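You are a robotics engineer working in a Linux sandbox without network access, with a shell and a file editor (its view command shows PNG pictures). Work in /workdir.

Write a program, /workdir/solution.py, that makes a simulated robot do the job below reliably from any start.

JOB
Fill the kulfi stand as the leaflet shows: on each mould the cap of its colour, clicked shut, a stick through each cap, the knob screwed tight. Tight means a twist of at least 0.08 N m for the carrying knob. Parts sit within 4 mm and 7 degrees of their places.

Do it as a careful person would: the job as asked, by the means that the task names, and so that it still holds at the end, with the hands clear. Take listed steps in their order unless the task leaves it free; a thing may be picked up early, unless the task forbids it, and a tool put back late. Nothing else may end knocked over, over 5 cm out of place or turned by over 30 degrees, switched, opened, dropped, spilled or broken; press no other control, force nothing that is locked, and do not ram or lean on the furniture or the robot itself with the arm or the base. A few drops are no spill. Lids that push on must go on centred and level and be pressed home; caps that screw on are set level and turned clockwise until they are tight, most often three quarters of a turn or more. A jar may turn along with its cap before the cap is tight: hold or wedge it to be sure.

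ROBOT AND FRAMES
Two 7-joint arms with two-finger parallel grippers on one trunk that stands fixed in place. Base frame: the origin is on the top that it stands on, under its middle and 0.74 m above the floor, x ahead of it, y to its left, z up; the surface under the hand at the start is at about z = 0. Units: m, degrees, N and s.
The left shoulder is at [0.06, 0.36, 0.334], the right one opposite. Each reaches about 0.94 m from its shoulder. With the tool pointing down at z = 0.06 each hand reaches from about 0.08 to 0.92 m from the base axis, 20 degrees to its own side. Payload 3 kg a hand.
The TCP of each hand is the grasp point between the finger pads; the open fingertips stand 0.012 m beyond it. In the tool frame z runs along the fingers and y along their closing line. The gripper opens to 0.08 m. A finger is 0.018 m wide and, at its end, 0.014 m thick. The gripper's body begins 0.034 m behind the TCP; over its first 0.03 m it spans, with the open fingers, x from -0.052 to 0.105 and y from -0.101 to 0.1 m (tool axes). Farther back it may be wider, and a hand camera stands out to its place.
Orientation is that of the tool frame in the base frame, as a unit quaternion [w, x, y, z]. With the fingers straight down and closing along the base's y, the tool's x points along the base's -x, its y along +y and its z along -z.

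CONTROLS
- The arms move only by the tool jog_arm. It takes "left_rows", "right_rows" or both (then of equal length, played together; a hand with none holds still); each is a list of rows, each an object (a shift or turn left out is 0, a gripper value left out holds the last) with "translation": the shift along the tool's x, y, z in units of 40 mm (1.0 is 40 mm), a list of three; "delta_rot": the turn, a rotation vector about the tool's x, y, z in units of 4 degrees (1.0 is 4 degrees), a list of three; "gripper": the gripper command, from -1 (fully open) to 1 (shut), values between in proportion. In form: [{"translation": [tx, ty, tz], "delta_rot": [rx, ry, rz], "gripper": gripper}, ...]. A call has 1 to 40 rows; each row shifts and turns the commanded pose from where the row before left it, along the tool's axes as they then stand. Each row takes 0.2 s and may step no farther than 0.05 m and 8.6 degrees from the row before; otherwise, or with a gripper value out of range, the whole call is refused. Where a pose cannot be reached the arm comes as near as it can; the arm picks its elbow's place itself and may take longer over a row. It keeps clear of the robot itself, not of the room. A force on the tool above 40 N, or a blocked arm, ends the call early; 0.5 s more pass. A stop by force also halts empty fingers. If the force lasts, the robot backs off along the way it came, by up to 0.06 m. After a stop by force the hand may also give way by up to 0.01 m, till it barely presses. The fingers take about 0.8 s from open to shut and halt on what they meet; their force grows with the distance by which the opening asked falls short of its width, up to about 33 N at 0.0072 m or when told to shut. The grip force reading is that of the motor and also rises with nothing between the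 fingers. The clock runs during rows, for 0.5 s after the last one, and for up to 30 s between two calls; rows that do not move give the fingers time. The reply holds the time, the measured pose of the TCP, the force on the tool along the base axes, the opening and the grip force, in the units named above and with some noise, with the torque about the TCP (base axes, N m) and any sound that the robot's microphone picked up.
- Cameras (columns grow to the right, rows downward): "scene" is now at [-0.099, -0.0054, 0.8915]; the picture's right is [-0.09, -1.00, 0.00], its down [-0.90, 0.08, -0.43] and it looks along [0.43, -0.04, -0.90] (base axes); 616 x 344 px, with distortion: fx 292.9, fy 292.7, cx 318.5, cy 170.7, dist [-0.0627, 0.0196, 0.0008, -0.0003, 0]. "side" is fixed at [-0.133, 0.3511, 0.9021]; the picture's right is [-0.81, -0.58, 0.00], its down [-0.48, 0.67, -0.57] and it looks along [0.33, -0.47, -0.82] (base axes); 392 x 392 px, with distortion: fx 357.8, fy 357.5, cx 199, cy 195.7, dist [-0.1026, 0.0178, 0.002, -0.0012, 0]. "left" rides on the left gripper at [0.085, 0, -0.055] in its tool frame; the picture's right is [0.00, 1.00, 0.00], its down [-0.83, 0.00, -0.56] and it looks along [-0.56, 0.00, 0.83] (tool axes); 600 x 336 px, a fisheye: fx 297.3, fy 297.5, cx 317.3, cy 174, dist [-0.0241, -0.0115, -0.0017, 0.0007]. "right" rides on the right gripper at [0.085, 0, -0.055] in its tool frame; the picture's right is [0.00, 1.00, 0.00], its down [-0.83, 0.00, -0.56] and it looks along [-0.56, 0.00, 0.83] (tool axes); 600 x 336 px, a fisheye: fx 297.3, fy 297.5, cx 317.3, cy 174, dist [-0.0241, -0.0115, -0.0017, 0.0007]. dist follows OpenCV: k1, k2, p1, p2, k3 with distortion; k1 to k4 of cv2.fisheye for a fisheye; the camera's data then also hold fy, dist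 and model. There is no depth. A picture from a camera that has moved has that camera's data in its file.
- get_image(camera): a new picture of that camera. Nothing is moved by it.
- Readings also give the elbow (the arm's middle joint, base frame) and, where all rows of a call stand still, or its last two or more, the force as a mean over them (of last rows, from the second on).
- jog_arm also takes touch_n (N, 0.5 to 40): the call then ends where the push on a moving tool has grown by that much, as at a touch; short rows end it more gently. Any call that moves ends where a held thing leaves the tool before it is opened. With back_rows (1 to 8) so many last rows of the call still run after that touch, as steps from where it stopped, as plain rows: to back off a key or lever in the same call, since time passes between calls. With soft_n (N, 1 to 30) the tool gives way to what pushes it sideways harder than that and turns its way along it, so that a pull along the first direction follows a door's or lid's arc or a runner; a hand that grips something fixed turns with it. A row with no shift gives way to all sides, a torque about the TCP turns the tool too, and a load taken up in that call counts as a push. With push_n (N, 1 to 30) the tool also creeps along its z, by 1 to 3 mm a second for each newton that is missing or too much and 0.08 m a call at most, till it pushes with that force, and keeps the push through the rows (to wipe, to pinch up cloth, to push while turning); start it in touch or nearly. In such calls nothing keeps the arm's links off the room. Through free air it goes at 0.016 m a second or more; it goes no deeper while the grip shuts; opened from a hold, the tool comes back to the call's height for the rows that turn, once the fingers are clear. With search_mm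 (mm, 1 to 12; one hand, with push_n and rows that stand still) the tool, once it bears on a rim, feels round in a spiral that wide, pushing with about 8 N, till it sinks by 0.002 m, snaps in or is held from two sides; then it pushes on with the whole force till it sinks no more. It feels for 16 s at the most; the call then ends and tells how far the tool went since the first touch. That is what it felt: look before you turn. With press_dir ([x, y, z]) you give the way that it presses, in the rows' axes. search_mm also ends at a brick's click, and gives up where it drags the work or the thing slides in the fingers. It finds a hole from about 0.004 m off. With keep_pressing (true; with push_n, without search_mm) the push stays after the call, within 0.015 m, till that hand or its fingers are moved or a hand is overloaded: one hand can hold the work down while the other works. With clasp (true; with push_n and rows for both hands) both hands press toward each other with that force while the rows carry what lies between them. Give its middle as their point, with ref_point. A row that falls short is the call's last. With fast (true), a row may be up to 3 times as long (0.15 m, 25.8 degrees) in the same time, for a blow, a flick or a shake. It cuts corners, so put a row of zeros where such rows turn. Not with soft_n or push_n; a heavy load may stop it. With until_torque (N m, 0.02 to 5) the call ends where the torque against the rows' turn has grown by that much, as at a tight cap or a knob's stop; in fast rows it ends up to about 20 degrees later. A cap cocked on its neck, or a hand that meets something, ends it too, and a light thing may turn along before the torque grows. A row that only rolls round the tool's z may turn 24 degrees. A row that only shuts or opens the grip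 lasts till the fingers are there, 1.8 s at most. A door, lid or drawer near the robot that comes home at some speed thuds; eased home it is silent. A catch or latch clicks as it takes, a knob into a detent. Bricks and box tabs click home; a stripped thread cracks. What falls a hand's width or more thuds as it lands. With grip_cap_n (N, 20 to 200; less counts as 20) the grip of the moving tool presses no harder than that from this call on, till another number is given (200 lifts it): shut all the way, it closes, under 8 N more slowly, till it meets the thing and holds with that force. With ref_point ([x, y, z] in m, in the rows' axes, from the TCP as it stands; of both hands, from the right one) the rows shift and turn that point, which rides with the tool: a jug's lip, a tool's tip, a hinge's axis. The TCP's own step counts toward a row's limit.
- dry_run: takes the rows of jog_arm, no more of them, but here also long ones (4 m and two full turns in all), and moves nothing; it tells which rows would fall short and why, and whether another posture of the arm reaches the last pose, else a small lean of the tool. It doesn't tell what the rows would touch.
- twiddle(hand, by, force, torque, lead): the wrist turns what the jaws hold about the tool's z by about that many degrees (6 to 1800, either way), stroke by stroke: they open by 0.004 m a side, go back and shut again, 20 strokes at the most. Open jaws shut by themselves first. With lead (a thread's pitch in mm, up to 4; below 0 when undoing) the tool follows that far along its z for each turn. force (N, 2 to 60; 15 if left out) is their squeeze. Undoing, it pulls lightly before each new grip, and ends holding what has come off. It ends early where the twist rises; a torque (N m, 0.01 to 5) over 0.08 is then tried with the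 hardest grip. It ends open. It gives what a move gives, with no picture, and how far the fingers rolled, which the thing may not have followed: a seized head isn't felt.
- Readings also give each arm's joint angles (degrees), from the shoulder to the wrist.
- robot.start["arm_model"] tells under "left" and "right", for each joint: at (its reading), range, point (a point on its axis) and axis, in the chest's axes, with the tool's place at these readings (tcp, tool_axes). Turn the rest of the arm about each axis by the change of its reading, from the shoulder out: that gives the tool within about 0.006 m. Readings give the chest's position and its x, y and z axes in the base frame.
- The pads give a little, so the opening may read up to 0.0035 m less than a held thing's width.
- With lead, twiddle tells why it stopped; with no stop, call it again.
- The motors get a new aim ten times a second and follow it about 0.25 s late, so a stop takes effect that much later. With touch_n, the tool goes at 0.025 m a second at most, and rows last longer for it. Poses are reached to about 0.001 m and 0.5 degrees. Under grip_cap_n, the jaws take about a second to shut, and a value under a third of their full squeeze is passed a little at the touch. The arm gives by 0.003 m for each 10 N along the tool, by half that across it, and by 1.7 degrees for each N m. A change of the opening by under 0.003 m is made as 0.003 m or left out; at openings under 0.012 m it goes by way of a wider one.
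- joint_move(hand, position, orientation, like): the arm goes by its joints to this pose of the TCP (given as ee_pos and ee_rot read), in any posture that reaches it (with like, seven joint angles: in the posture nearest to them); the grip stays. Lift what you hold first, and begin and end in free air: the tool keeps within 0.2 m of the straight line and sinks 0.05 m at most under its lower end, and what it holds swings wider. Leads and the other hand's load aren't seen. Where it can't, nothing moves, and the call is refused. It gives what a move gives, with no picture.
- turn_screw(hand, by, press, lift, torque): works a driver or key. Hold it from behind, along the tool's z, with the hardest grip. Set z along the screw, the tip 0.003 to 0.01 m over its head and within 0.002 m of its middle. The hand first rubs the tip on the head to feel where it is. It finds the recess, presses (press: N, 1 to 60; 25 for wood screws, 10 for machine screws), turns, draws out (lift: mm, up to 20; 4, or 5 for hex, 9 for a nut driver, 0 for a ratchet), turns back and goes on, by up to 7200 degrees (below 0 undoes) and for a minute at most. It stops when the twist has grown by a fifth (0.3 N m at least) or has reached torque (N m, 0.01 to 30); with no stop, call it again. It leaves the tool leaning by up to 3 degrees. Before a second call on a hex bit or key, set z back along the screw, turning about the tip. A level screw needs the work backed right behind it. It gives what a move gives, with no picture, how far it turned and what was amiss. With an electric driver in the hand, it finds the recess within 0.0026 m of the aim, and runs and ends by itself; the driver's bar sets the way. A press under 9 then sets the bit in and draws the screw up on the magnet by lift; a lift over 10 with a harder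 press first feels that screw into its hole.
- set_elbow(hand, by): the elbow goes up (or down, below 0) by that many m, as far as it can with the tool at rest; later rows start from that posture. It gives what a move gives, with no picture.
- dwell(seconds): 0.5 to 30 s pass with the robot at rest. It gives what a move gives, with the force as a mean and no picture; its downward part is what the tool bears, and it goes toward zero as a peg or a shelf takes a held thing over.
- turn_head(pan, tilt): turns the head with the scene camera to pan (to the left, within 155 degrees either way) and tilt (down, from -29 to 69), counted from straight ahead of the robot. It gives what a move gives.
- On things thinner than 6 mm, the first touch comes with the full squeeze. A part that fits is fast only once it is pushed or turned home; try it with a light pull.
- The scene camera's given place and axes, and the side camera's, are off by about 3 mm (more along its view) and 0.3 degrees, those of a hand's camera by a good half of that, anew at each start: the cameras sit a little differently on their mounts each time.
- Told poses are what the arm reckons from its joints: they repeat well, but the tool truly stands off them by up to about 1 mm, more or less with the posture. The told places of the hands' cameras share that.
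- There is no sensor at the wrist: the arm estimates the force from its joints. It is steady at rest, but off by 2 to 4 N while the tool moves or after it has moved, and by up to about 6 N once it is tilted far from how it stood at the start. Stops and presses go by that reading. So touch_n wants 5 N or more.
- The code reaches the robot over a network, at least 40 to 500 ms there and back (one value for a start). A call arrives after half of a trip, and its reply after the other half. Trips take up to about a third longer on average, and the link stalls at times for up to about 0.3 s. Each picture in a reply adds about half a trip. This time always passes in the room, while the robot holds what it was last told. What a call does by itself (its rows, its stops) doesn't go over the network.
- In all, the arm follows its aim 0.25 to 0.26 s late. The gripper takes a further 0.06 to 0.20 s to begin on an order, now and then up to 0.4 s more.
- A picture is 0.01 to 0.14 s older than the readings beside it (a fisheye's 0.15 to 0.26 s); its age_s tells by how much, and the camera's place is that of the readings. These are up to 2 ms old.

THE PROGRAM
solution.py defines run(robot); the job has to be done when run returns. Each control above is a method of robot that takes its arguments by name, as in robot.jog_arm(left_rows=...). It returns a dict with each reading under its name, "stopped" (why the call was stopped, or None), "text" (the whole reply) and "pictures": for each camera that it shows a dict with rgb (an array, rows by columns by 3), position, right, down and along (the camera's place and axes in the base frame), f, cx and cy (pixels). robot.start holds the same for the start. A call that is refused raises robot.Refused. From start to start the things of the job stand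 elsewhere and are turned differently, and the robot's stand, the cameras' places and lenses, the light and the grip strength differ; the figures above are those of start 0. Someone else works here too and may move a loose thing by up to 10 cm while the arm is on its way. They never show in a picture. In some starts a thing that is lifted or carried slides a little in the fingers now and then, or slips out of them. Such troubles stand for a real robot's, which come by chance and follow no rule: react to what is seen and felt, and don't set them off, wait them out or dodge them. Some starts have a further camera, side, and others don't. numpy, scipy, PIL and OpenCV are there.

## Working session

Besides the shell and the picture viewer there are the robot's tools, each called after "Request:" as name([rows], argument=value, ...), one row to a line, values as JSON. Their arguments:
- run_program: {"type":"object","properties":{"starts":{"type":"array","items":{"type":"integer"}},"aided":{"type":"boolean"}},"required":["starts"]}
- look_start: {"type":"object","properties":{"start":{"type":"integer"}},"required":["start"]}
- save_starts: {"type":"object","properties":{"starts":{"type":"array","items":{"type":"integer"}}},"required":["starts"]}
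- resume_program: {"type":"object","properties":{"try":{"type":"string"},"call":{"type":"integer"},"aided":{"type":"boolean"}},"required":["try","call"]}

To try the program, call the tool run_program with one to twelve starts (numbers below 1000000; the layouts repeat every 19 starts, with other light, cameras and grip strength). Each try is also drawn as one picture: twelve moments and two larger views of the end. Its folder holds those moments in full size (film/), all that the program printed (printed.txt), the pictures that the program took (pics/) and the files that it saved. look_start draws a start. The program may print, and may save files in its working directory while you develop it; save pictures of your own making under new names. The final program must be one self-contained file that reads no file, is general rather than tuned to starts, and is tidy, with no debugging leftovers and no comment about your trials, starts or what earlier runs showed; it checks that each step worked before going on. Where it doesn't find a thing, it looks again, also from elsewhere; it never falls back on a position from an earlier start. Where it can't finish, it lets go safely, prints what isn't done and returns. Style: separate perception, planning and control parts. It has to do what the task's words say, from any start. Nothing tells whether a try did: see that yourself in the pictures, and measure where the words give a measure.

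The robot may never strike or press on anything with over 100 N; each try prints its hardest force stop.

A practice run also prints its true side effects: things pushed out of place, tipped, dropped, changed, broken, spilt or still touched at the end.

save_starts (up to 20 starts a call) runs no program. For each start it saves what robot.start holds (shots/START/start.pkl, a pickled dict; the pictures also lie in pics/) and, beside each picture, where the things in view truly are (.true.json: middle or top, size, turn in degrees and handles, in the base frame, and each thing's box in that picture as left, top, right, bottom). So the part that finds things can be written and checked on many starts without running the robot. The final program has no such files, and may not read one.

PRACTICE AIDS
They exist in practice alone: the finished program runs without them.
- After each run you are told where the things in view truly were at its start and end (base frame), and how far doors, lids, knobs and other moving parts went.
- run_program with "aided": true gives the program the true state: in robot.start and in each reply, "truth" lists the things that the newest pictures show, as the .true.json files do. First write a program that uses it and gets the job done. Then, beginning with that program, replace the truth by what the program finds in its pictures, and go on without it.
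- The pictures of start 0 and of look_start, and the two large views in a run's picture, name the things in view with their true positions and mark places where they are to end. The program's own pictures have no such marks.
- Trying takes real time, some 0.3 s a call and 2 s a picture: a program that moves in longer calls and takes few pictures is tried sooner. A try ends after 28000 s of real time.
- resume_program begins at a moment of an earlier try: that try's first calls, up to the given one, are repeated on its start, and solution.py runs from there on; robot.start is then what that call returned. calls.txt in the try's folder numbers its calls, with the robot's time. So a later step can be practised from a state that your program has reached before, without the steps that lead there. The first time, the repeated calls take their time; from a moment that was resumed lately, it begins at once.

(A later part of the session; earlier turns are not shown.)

View /workdir/dev/a.png

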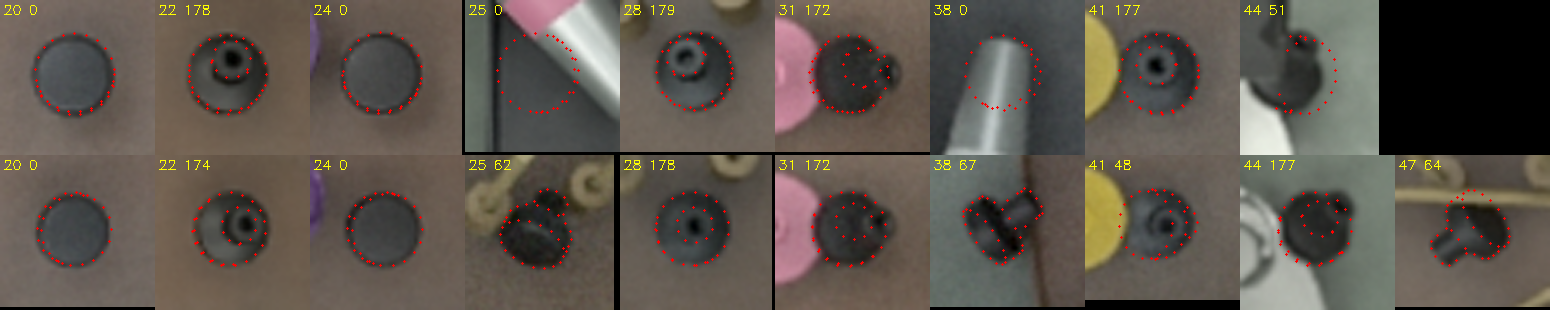

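```bash
cd /workdir; ls; ls dev src; wc -l src/*; cat src/a_model.py
```

```text
dev
pics
runs
shots
solution.py
src
start0
dev:
a.png
b.png
build.sh
c1.py
c2.py
cam.py
cap.png
col.pkl
dims.py
dims2.py
dims3.py
e1.py
e10.py
e11.py
e12.py
e2.py
e3.py
e4.py
e5.py
e6.py
e7.py
e8.py
e9.py
ed.py
fall.py
fing.py
fing2.py
harness.py
k0.png
k1.png
kin.py
knob.png
knobs.pkl
logsheet.py
mont.py
mont0.png
mont12.png
mont18.png
mont2.py
mont6.png
mont_left0.png
mont_left12.png
mont_right0.png
mont_right12.png
mould.png
o1.txt
o2.txt
par0.pkl
pic.py
prof.pkl
room.pkl
seg.sh
sheet.py
sol.py
src_029
stick.png
sticks.pkl
sum.py
t1.py
t10.py
t11.py
t12.py
t13.py
t14.py
t15.py
t16.py
t17.py
t18.py
t19.py
t2.py
t20.py
t21.py
t22.py
t23.py
t24.py
t25.py
t26.py
t27.py
t28.py
t29.py
t3.py
t30.py
t31.py
t32.py
t33.py
t34.py
t35.py
t36.py
t37.py
t38.py
t39.py
t4.py
t40.py
t41.py
t42.py
t43.py
t44.py
t45.py
t46.py
t47.py
t48.py
t49.py
t5.py
t50.py
t51.py
t52.py
t53.py
t54.py
t55.py
t56.py
t57.py
t6.py
t7.py
t8.py
t9.py
tab.py
tab2.py
tr.sh
vt.py
xlib.py

src:
a_model.py
b_vision.py
c_scene.py
d_planning.py
e_control.py
f_job.py
  126 src/a_model.py
  277 src/b_vision.py
  487 src/c_scene.py
  486 src/d_planning.py
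  152 src/e_control.py
  351 src/f_job.py
 1879 total
"""Fills the kulfi stand as its leaflet shows: moulds, caps, knob, sticks.

The parts of this file: the model of the things, perception, planning, control, and the job.
Lengths are in metres and angles in degrees; places are in the base frame unless told otherwise.
"""
from contextlib import suppress
from dataclasses import dataclass, replace

import cv2
import numpy as np
from scipy.optimize import linear_sum_assignment
from scipy.spatial.transform import Rotation

# ======================================================================================
# Model: the things of the job and the hand
# ======================================================================================

HANDS = ("left", "right")
UP = np.array([0.0, 0.0, 1.0])
FINGERTIP = 0.012  # how far the fingers reach beyond the TCP
FINGER_WIDTH = 0.018
FALLEN, UPSIDE_DOWN = 10.0, 155.0  # the tilts from which a part counts as such

# The leaflet's view from above, counter-clockwise from the ring at the front.
COLOURS = ("yellow", "green", "pink", "white", "purple")


@dataclass(frozen=True)
class Shape:
    """A round solid, as (height, radius) pairs measured from its foot."""
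    outline: tuple            # its outer profile, from the bottom up
    circles: tuple            # the rims and colour borders that show in a picture
    flanks: tuple = ()        # the pieces of the outline whose sides show as straight edges
    bore: tuple = (1.0, 0.0)  # hollow from this height up, within this radius

    @property
    def height(self):
        return self.outline[-1][0]

    @property
    def radius(self):
        return max(r for _, r in self.outline)

    def width_at(self, height):
        """What the jaws read when they hold it at that height."""
        return 2 * np.interp(height + np.linspace(-0.008, 0.008, 9), *zip(*self.outline)).max() - 0.0005


MOULD = Shape(outline=((0.0, 0.0125), (0.051, 0.0188), (0.071, 0.021), (0.088, 0.021)),
              circles=((0.088, 0.021), (0.071, 0.021), (0.051, 0.0188), (0.0, 0.0125)),
              flanks=(0, 1, 2), bore=(0.075, 0.0203))
CAP = Shape(outline=((0.0, 0.025), (0.013, 0.025), (0.0131, 0.008), (0.023, 0.008)),
            circles=((0.0, 0.025), (0.0, 0.0218), (0.013, 0.025), (0.023, 0.008), (0.0131, 0.008), (0.021, 0.0035)),
            flanks=(0, 2), bore=(0.0, 0.0))
KNOB = Shape(outline=((0.0, 0.0077), (0.0204, 0.0077), (0.0205, 0.0164), (0.030, 0.0164), (0.0315, 0.013)),
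             circles=((0.0, 0.0077), (0.0205, 0.0165), (0.0305, 0.016)), flanks=(0, 2))
STICK = Shape(outline=((0.0, 0.003), (0.14, 0.003)), circles=((0.0, 0.003), (0.14, 0.003)), flanks=(0,))
STICK_SIDES = replace(STICK, circles=())
STICK_BEVEL = 0.001
HOLDER = Shape(outline=((0.0, 0.01), (0.029, 0.01)), circles=((0.0, 0.01), (0.029, 0.01)), flanks=(0,))
DISC = Shape(outline=((0.0, 0.092), (0.009, 0.092)), circles=((0.0, 0.092), (0.009, 0.092)))
RING = Shape(outline=((0.046, 0.0214), (0.054, 0.0214)),
             circles=((0.046, 0.0214), (0.054, 0.0214), (0.046, 0.0178)), bore=(0.0, 0.0178))
CUP = Shape(outline=((0.009, 0.016), (0.017, 0.016)), circles=((0.017, 0.016), (0.017, 0.0137)), bore=(0.0, 0.0137))
POST = Shape(outline=((0.009, 0.006), (0.135, 0.006), (0.1351, 0.003), (0.147, 0.003)),
             circles=((0.135, 0.006), (0.147, 0.003)), flanks=(0, 2))
RING_CIRCLE = 0.064
TRAY_SIZE = np.array([0.315, 0.296])
TRAY_FLOOR, TRAY_RIM = 0.004, 0.012
LEAFLET_WIDTH = 0.44


@dataclass(frozen=True, eq=False)
class Patch:
    """Circles round a part's axis on which it shows its colour, and how that looks against the fingers' grey."""
    heights: tuple
    radius: float
    tints: dict       # by colour: log(red / green) and log(yellow / blue)
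    lightness: tuple  # the least and the most, as the log of a ratio


KULFI = Patch((0.088,), 0.008, lightness=(-0.4, 1.0),
              tints={"yellow": (0.18, 0.88), "green": (-0.11, 0.40), "pink": (0.30, 0.10),
                     "white": (0.07, 0.15), "purple": (0.28, -0.20)})
PLASTIC = Patch((0.013,), 0.017, lightness=(-0.6, 1.0),
                tints={"yellow": (0.23, 1.25), "green": (-0.52, 0.32), "pink": (0.59, 0.08),
                       "white": (0.03, 0.05), "purple": (0.43, -0.42)})
BLACK = Patch((0.030,), 0.008, lightness=(-3.0, -0.6), tints={"black": (0.0, 0.0)})
BAMBOO = Patch(tuple(np.linspace(0.05, 0.13, 9)), 0.0, lightness=(-0.8, 1.0), tints={"bamboo": (0.2, 0.5)})


@dataclass(frozen=True, eq=False)
class Kind:
    """What the parts of one kind share. Heights are measured from the part's foot."""
    name: str
    shape: Shape
    rim: tuple       # (height, radius) of the circle by which it is found from above
    top: Patch       # its colour when it stands
    side: Patch      # its colour when it has fallen
    tilts: tuple     # the tilts at which it comes to rest when it falls
    grasp: float     # where the TCP is when it is held
    handles: tuple   # where the TCP may be when it is held for the other hand to take
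    opening: float   # how far the jaws open round it
    seat: float      # how high its foot stands above the table when it is home
    short: float     # how far short of that it may rest when it has just been set on
    ledges: tuple    # the heights above the table of the rims that its foot must pass, from the top down


MOULDS = Kind("mould", MOULD, rim=(0.088, 0.021), top=KULFI, side=replace(PLASTIC, heights=(0.061,), radius=0.01),
              tilts=(83,), grasp=0.079, handles=(0.04, 0.028, 0.016), opening=0.064,
              seat=0.012, short=0.003, ledges=(0.054, 0.017))
CAPS = Kind("cap", CAP, rim=(0.013, 0.025), top=PLASTIC, side=replace(PLASTIC, heights=(0.007,), radius=0.013),
            tilts=(29, 180), grasp=0.0145, handles=(0.0,), opening=0.068,
            seat=0.090, short=0.005, ledges=(0.100,))
KNOBS = Kind("knob", KNOB, rim=(0.028, 0.016), top=BLACK, side=replace(BLACK, heights=(0.023,), radius=0.007),
             tilts=(62, 180), grasp=0.0245, handles=(0.003,), opening=0.054,
             seat=0.135, short=0.009, ledges=(0.147,))
STICKS = Kind("stick", STICK, rim=(0.029, 0.01), top=BAMBOO, side=BAMBOO,
              tilts=(90,), grasp=0.131, handles=(0.055, 0.035, 0.015), opening=0.028,
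              seat=0.016, short=0.006, ledges=(0.113,))
KINDS = (MOULDS, CAPS, KNOBS, STICKS)
BELOW = {CAPS: MOULDS, STICKS: CAPS}

# The job's steps in the leaflet's order: a kind of part, and the colour of its place.
STEPS = ([(MOULDS, colour) for colour in COLOURS] + [(CAPS, colour) for colour in COLOURS] + [(KNOBS, "black")]
         + [(STICKS, colour) for colour in COLOURS])
```

```bash
cd /workdir; cat src/b_vision.py
```

```text
def unit(v):
    return v / np.maximum(np.linalg.norm(v, axis=-1, keepdims=True), 1e-12)


def heading(angle):
    return np.stack([np.cos(np.radians(angle)), np.sin(np.radians(angle))], -1)


@dataclass
class Body:
    """A shape at a place: its foot and the direction of its axis."""
    shape: Shape
    foot: np.ndarray
    axis: np.ndarray

    def at(self, height):
        return self.foot + height * self.axis

    @property
    def middle(self):
        return self.at(self.shape.height / 2)

    @property
    def tilt(self):
        return np.degrees(np.arccos(np.clip(self.axis[2], -1, 1)))

    @property
    def bearing(self):
        """The direction in which it leans or lies; 0 where it stands on either end."""
        return np.degrees(np.arctan2(self.axis[1], self.axis[0])) * (FALLEN < self.tilt < UPSIDE_DOWN)

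    def columns(self):
        """Upright columns (x, y, radius, top) that together cover it."""
        sin, radius = np.hypot(*self.axis[:2]), self.shape.radius
        ends = self.at(np.linspace(0, self.shape.height, 2 + int(self.shape.height * sin / 0.012))[:, None])
        return [(*(first + last)[:2] / 2, radius + np.linalg.norm((last - first)[:2]) / 2,
                 max(first[2], last[2]) + radius * sin) for first, last in zip(ends, ends[1:])]

    def ring(self, height, radius):
        """Points on a circle round the axis."""
        side = unit(np.cross(self.axis, np.eye(3)[np.abs(self.axis).argmin()]))
        return self.at(height) + radius * heading(np.arange(0, 360, 22.5)) @ [side, np.cross(self.axis, side)]

    def moved(self, motion):
        rot, shift = motion
        return Body(self.shape, rot @ self.foot + shift, rot @ self.axis)

    def contains(self, points, skin=0.0004):
        """Whether the points lie inside the solid by more than the skin."""
        rel = points - self.foot
        height = rel @ self.axis
        radius = np.sqrt(np.maximum((rel ** 2).sum(-1) - height ** 2, 0.0))
        heights, radii = zip(*self.shape.outline)
        hollow = (height > self.shape.bore[0]) & (radius < self.shape.bore[1] + skin)
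        return ((height > heights[0] + skin) & (height < heights[-1] - skin)
                & (radius < np.interp(height, heights, radii) - skin) & ~hollow)

    def contour(self, eye, spacing):
        """Points on the body's edges as seen from the eye, and the edges' directions there."""
        rel = eye - self.foot
        eye_height = rel @ self.axis
        sideways = rel - eye_height * self.axis
        front = unit(sideways + 1e-9)
        side = np.cross(self.axis, front)
        points, tangents = [], []
        for height, radius in self.shape.circles:
            count = int(np.clip(2 * np.pi * radius / spacing, 10, 120))
            angle = np.linspace(0, 2 * np.pi, count, endpoint=False)[:, None]
            points.append(self.at(height) + radius * (np.cos(angle) * front + np.sin(angle) * side))
            tangents.append(np.cos(angle) * side - np.sin(angle) * front)
        for i in self.shape.flanks:
            (low, low_radius), (high, high_radius) = self.shape.outline[i:i + 2]
            slope = (high_radius - low_radius) / (high - low)
            cos = (low_radius + slope * (eye_height - low)) / max(np.linalg.norm(sideways), 1e-6)
            if abs(cos) >= 1:
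                continue
            for sin in (-np.sqrt(1 - cos ** 2), np.sqrt(1 - cos ** 2)):
                out = cos * front + sin * side
                start, end = self.at(low) + low_radius * out, self.at(high) + high_radius * out
                seen_length = np.linalg.norm(np.cross(end - start, unit(eye - (start + end) / 2)))
                count = max(int(seen_length / spacing), 1)
                points.append(start + (end - start) * ((np.arange(count) + 0.5) / count)[:, None])
                tangents.append(np.tile(unit(end - start), (count, 1)))
        return np.vstack(points), np.vstack(tangents)


# ======================================================================================
# Perception: pictures, edges, and the fitting of bodies to them
# ======================================================================================

CAMERA_MOUNT = np.array([0.085, 0.0, -0.055])
CAMERA_AXES = np.array([[0.0, 1.0, 0.0], [-0.8269, 0.0, -0.5624], [-0.5624, 0.0, 0.8269]])
# One finger's corners (x, y beyond the pad's face, z) and the straight edges of its pad, tool axes.
FINGER_CORNERS = np.array([[x, y, z] for x in (-0.0105, 0.0105) for y, z in
                           ((0.0, 0.012), (0.0145, 0.012), (0.0, -0.007), (0.034, -0.022), (0.012, -0.034),
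                            (0.034, -0.034))])
PAD_EDGES = np.array([[(0.0088, 0.002, 0.01035), (0.0088, 0.00862, 0.01035)],
                      [(0.0088, 0.00962, 0.00885), (0.0088, 0.00962, -0.00419)],
                      [(0.0068, 0.00761, -0.00569), (-0.0068, 0.00761, -0.00569)],
                      [(-0.0088, 0.002, -0.00467), (-0.0088, 0.00762, -0.00467)]])
STILL = (np.eye(3), np.zeros(3))
TRIALS = np.random.default_rng(0).standard_normal((1200, 6))


class View:
    """A picture of a hand camera, with the place it was taken from."""

    def __init__(self, picture, tcp, opening, mount):
        self.rgb = np.asarray(picture["rgb"], np.float32)
        self.axes = np.array([picture["right"], picture["down"], picture["along"]], float)
        self.focal = np.array([picture["f"], picture["fy"]], float)
        self.centre = np.array([picture["cx"], picture["cy"]], float)
        self.distortion = np.array(picture["dist"], float)
        self.tcp = np.array(tcp, float)
        self.tool = self.axes.T @ CAMERA_AXES
        self.eye = self.tcp + self.tool @ mount
        self.opening = opening
        smooth = cv2.GaussianBlur(self.rgb, (0, 0), 0.7)
        self.gradient = [cv2.Scharr(smooth, cv2.CV_32F, dx, 1 - dx) / 32 for dx in (1, 0)]
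        grain = np.median(np.linalg.norm(self.gradient[0], axis=2))
        self.faint = 1.2 + 1.5 * grain
        self.free = self._free_pixels()

    @property
    def pixels(self):
        return np.indices(self.rgb.shape[1::-1]).T

    def _free_pixels(self):
        """Where the picture shows the room: inside the lens's circle and beside the fingers."""
        free = np.zeros(self.rgb.shape[:2], np.uint8)
        cv2.circle(free, tuple(int(c) for c in self.centre), int(self.focal[0]), 1, -1)
        free[:2], free[-2:], free[:, :2], free[:, -2:] = 0, 0, 0, 0
        for side in (-1, 1):
            corners = (FINGER_CORNERS + [0, self.opening / 2, 0]) * [1, side, 1]
            outline = self.project(self.tcp + corners @ self.tool.T)
            cv2.fillConvexPoly(free, cv2.convexHull(np.round(outline).astype(np.int32)), 0)
        return free.astype(bool)

    def project(self, points):
        local = (points - self.eye) @ self.axes.T
        off_axis = np.hypot(local[..., 0], local[..., 1]) + 1e-12
        angle = np.arctan2(off_axis, local[..., 2])
        bent = angle * np.polyval([*self.distortion[::-1], 1.0], np.minimum(angle, 1.3) ** 2)
        return local[..., :2] * (bent / off_axis)[..., None] * self.focal + self.centre

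    def rays(self, pixels):
        flat = (pixels - self.centre) / self.focal
        bent = np.linalg.norm(flat, axis=-1) + 1e-12
        angle = bent
        for _ in range(4):
            angle = bent / np.polyval([*self.distortion[::-1], 1.0], angle ** 2)
        return np.concatenate([flat * (np.sin(angle) / bent)[..., None], np.cos(angle)[..., None]], -1) @ self.axes

    def on_plane(self, pixels, height):
        rays = self.rays(pixels)
        return self.eye + rays * ((height - self.eye[2]) / np.minimum(rays[..., 2], -1e-3))[..., None]

    def shows(self, points, bodies=()):
        """Which of the points are in the picture and hidden neither by a finger nor by a body."""
        column, row = np.round(self.project(points)).astype(int).T
        seen = self.free[np.clip(row, 0, self.free.shape[0] - 1), np.clip(column, 0, self.free.shape[1] - 1)]
        towards = unit(self.eye - points)
        for body in bodies:
            reach = np.hypot(body.shape.height / 2, body.shape.radius)
            middle = body.middle - points
            along = (middle * towards).sum(1)
            near = seen & (along > -reach) & (np.linalg.norm(np.cross(middle, towards), axis=1) < reach)
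            if near.any():
                steps = np.maximum(along[near, None] + np.arange(-reach, reach, 0.0012), 0.0)
                seen[near] = ~body.contains(points[near, None] + steps[..., None] * towards[near, None]).any(1)
        return seen

    def sample(self, image, pixels):
        pixels = pixels.astype(np.float32)
        return cv2.remap(image, pixels[..., 0], pixels[..., 1], cv2.INTER_LINEAR)

    def tints(self, pixels):
        """The colours at the pixels against the fingers' grey: two log ratios of the channels, and the lightness."""
        fingers = np.array([[0.0088, side * (self.opening / 2 + 0.012), z]
                            for side in (-1, 1) for z in (-0.002, 0.002, 0.005, 0.008)])
        grey = np.median(self.sample(self.rgb, self.project(self.tcp + fingers @ self.tool.T)[None])[0], 0)
        red, green, blue = np.moveaxis(np.log((self.sample(self.rgb, pixels) + 5) / (grey + 5)), -1, 0)
        return np.stack([red - green, (red + green) / 2 - blue, (red + green + blue) / 3], -1)

    def edges_across(self, pixels, normals, reach, keep=6):
        """The offsets (px) along each normal at which an edge crosses it, and how clear each is (0 to 1)."""
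        offsets = np.arange(-reach - 1, reach + 1.01, 0.5)
        along = normals[:, ::-1] * [1, -1]
        line = pixels[:, None] + offsets[:, None] * normals[:, None]
        gx, gy = (sum(self.sample(g, line + k * along[:, None]) for k in (-1, 0, 1)) / 3 for g in self.gradient)
        across = np.linalg.norm(gx * normals[:, None, :1] + gy * normals[:, None, 1:], axis=2)
        lengthwise = np.linalg.norm(gx * along[:, None, :1] + gy * along[:, None, 1:], axis=2)
        smooth = across[:, :-2] + 2 * across[:, 1:-1] + across[:, 2:]
        before, here, after = smooth[:, :-2], smooth[:, 1:-1], smooth[:, 2:]
        strength = np.maximum(across - 1.5 * lengthwise, 0)[:, 2:-2] * ((here > before) & (here >= after))
        place = offsets[2:-2] + 0.25 * (before - after) / np.minimum(before - 2 * here + after, -1e-6)
        best = np.argsort(-strength, axis=1)[:, :keep]
        strength = np.take_along_axis(strength, best, 1)
        return np.take_along_axis(place, best, 1), strength ** 2 / (strength ** 2 + self.faint ** 2)


def visible_contour(view, bodies, others=()):
    """The edge points of the bodies that the view shows, with the edges' directions."""
    spacing = 3.5 * np.linalg.norm(bodies[0].middle - view.eye) / view.focal[0]
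    points, tangents = (np.vstack(part) for part in zip(*(body.contour(view.eye, spacing) for body in bodies)))
    seen = view.shows(points, [*bodies, *others])
    return points[seen], tangents[seen]


def edge_readings(view, points, tangents, reach):
    """For contour points: how many pixels each moves across its edge per metre, and the edges found beside it."""
    pixels = view.project(points)
    normals = unit(view.project(points + 1e-5 * tangents) - pixels)[:, ::-1] * [1, -1]
    pull = np.stack([((view.project(points + 1e-5 * axis) - pixels) * normals).sum(1) / 1e-5 for axis in np.eye(3)], 1)
    return points, pull, *view.edges_across(pixels, normals, reach)


def fit_motion(views, contour, pivot, frame, spread, reach):
    """The rigid motion that lays a contour onto the pictures' edges, and the share of it that they bear out.

    contour(view, motion) gives points and directions. spread tells how far the motion is expected to go: three
    shifts along the frame's axes (m) and three turns about them through the pivot (degrees). The search
    begins reach pixels wide and narrows down.
    """
    scale = np.r_[spread[:3], np.radians(spread[3:])]
    state, motion, support = np.zeros(6), STILL, 0.0
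    widths = [w for w in (3.0, 1.6, 0.9) if w <= reach / 3.5] + [0.6, 0.6]
    for width in widths:
        contours = [(view, *contour(view, motion)) for view in views]
        readings = [edge_readings(*each, reach) for each in contours if len(each[1]) >= 12]
        if not readings:
            return motion, 0.0
        points, pull, offsets, clarity = (np.vstack(part) for part in zip(*readings))
        lever = points - (motion[0] @ pivot + motion[1])
        jacobian = np.hstack([pull @ frame, np.cross(lever, pull) @ frame]) * scale
        weight = 60.0 / len(points)
        step = np.zeros(6)
        if width > 0.6:
            stiffness = jacobian.T @ jacobian / len(points) / (0.4 * reach) ** 2 + np.eye(6) / 1.5 ** 2
            trials = np.vstack([step, TRIALS @ np.linalg.cholesky(np.linalg.inv(stiffness)).T * (scale > 0)])
            miss = ((trials @ jacobian.T)[..., None] - offsets).astype(np.float32) / width
            score = (clarity * np.maximum(1 - miss ** 2 / 6, 0) ** 3).max(2).sum(1)
            step = trials[np.argmax(weight * score - 0.5 * ((state + trials) ** 2).sum(1))]
        for _ in range(4):
            miss = offsets - (jacobian @ step)[:, None]
            match = clarity * np.exp(-0.5 * (miss / width) ** 2)
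            miss = np.take_along_axis(miss, match.argmax(1)[:, None], 1)[:, 0]
            trust = match.max(1) * weight / width ** 2
            step = step + np.linalg.solve(jacobian.T @ (jacobian * trust[:, None]) + np.eye(6),
                                          jacobian.T @ (trust * miss) - state - step)
        state = state + step
        rot = Rotation.from_rotvec(frame @ (state * scale)[3:]).as_matrix()
        motion = rot, pivot + frame @ (state * scale)[:3] - rot @ pivot
        support, reach = match.max(1).mean(), max(2.5 * width, 2.0)
    return motion, support


def fit_bodies(views, bodies, spread, reach, others=(), pivot=None, frame=np.eye(3)):
    """Fits bodies that move as one; gives their motion and the share of their contour that is borne out."""
    def contour(view, motion):
        return visible_contour(view, [body.moved(motion) for body in bodies], others)

    return fit_motion(views, contour, bodies[0].foot if pivot is None else pivot, frame, np.array(spread), reach)


def find_mount(view):
    """Where the camera truly sits in the tool's axes, from where the finger pads show; and the fit's support."""
    share = np.linspace(0, 1, 10)[:, None, None]
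    pad = (PAD_EDGES[:, 0] + share * (PAD_EDGES[:, 1] - PAD_EDGES[:, 0])).reshape(-1, 3) + [0, view.opening / 2, 0]
    along = np.tile(unit(PAD_EDGES[:, 1] - PAD_EDGES[:, 0]), (10, 1))
    points = view.tcp + np.vstack([pad, pad * [1, -1, 1]]) @ view.tool.T
    tangents = np.vstack([along, along * [1, -1, 1]]) @ view.tool.T
    (_, shift), support = fit_motion([view], lambda _, motion: (points + motion[1], tangents), view.tcp, view.tool,
                                     np.array([0.002, 0.002, 0.002, 0, 0, 0]), 20)
    return (view.eye - shift - view.tcp) @ view.tool, support
```

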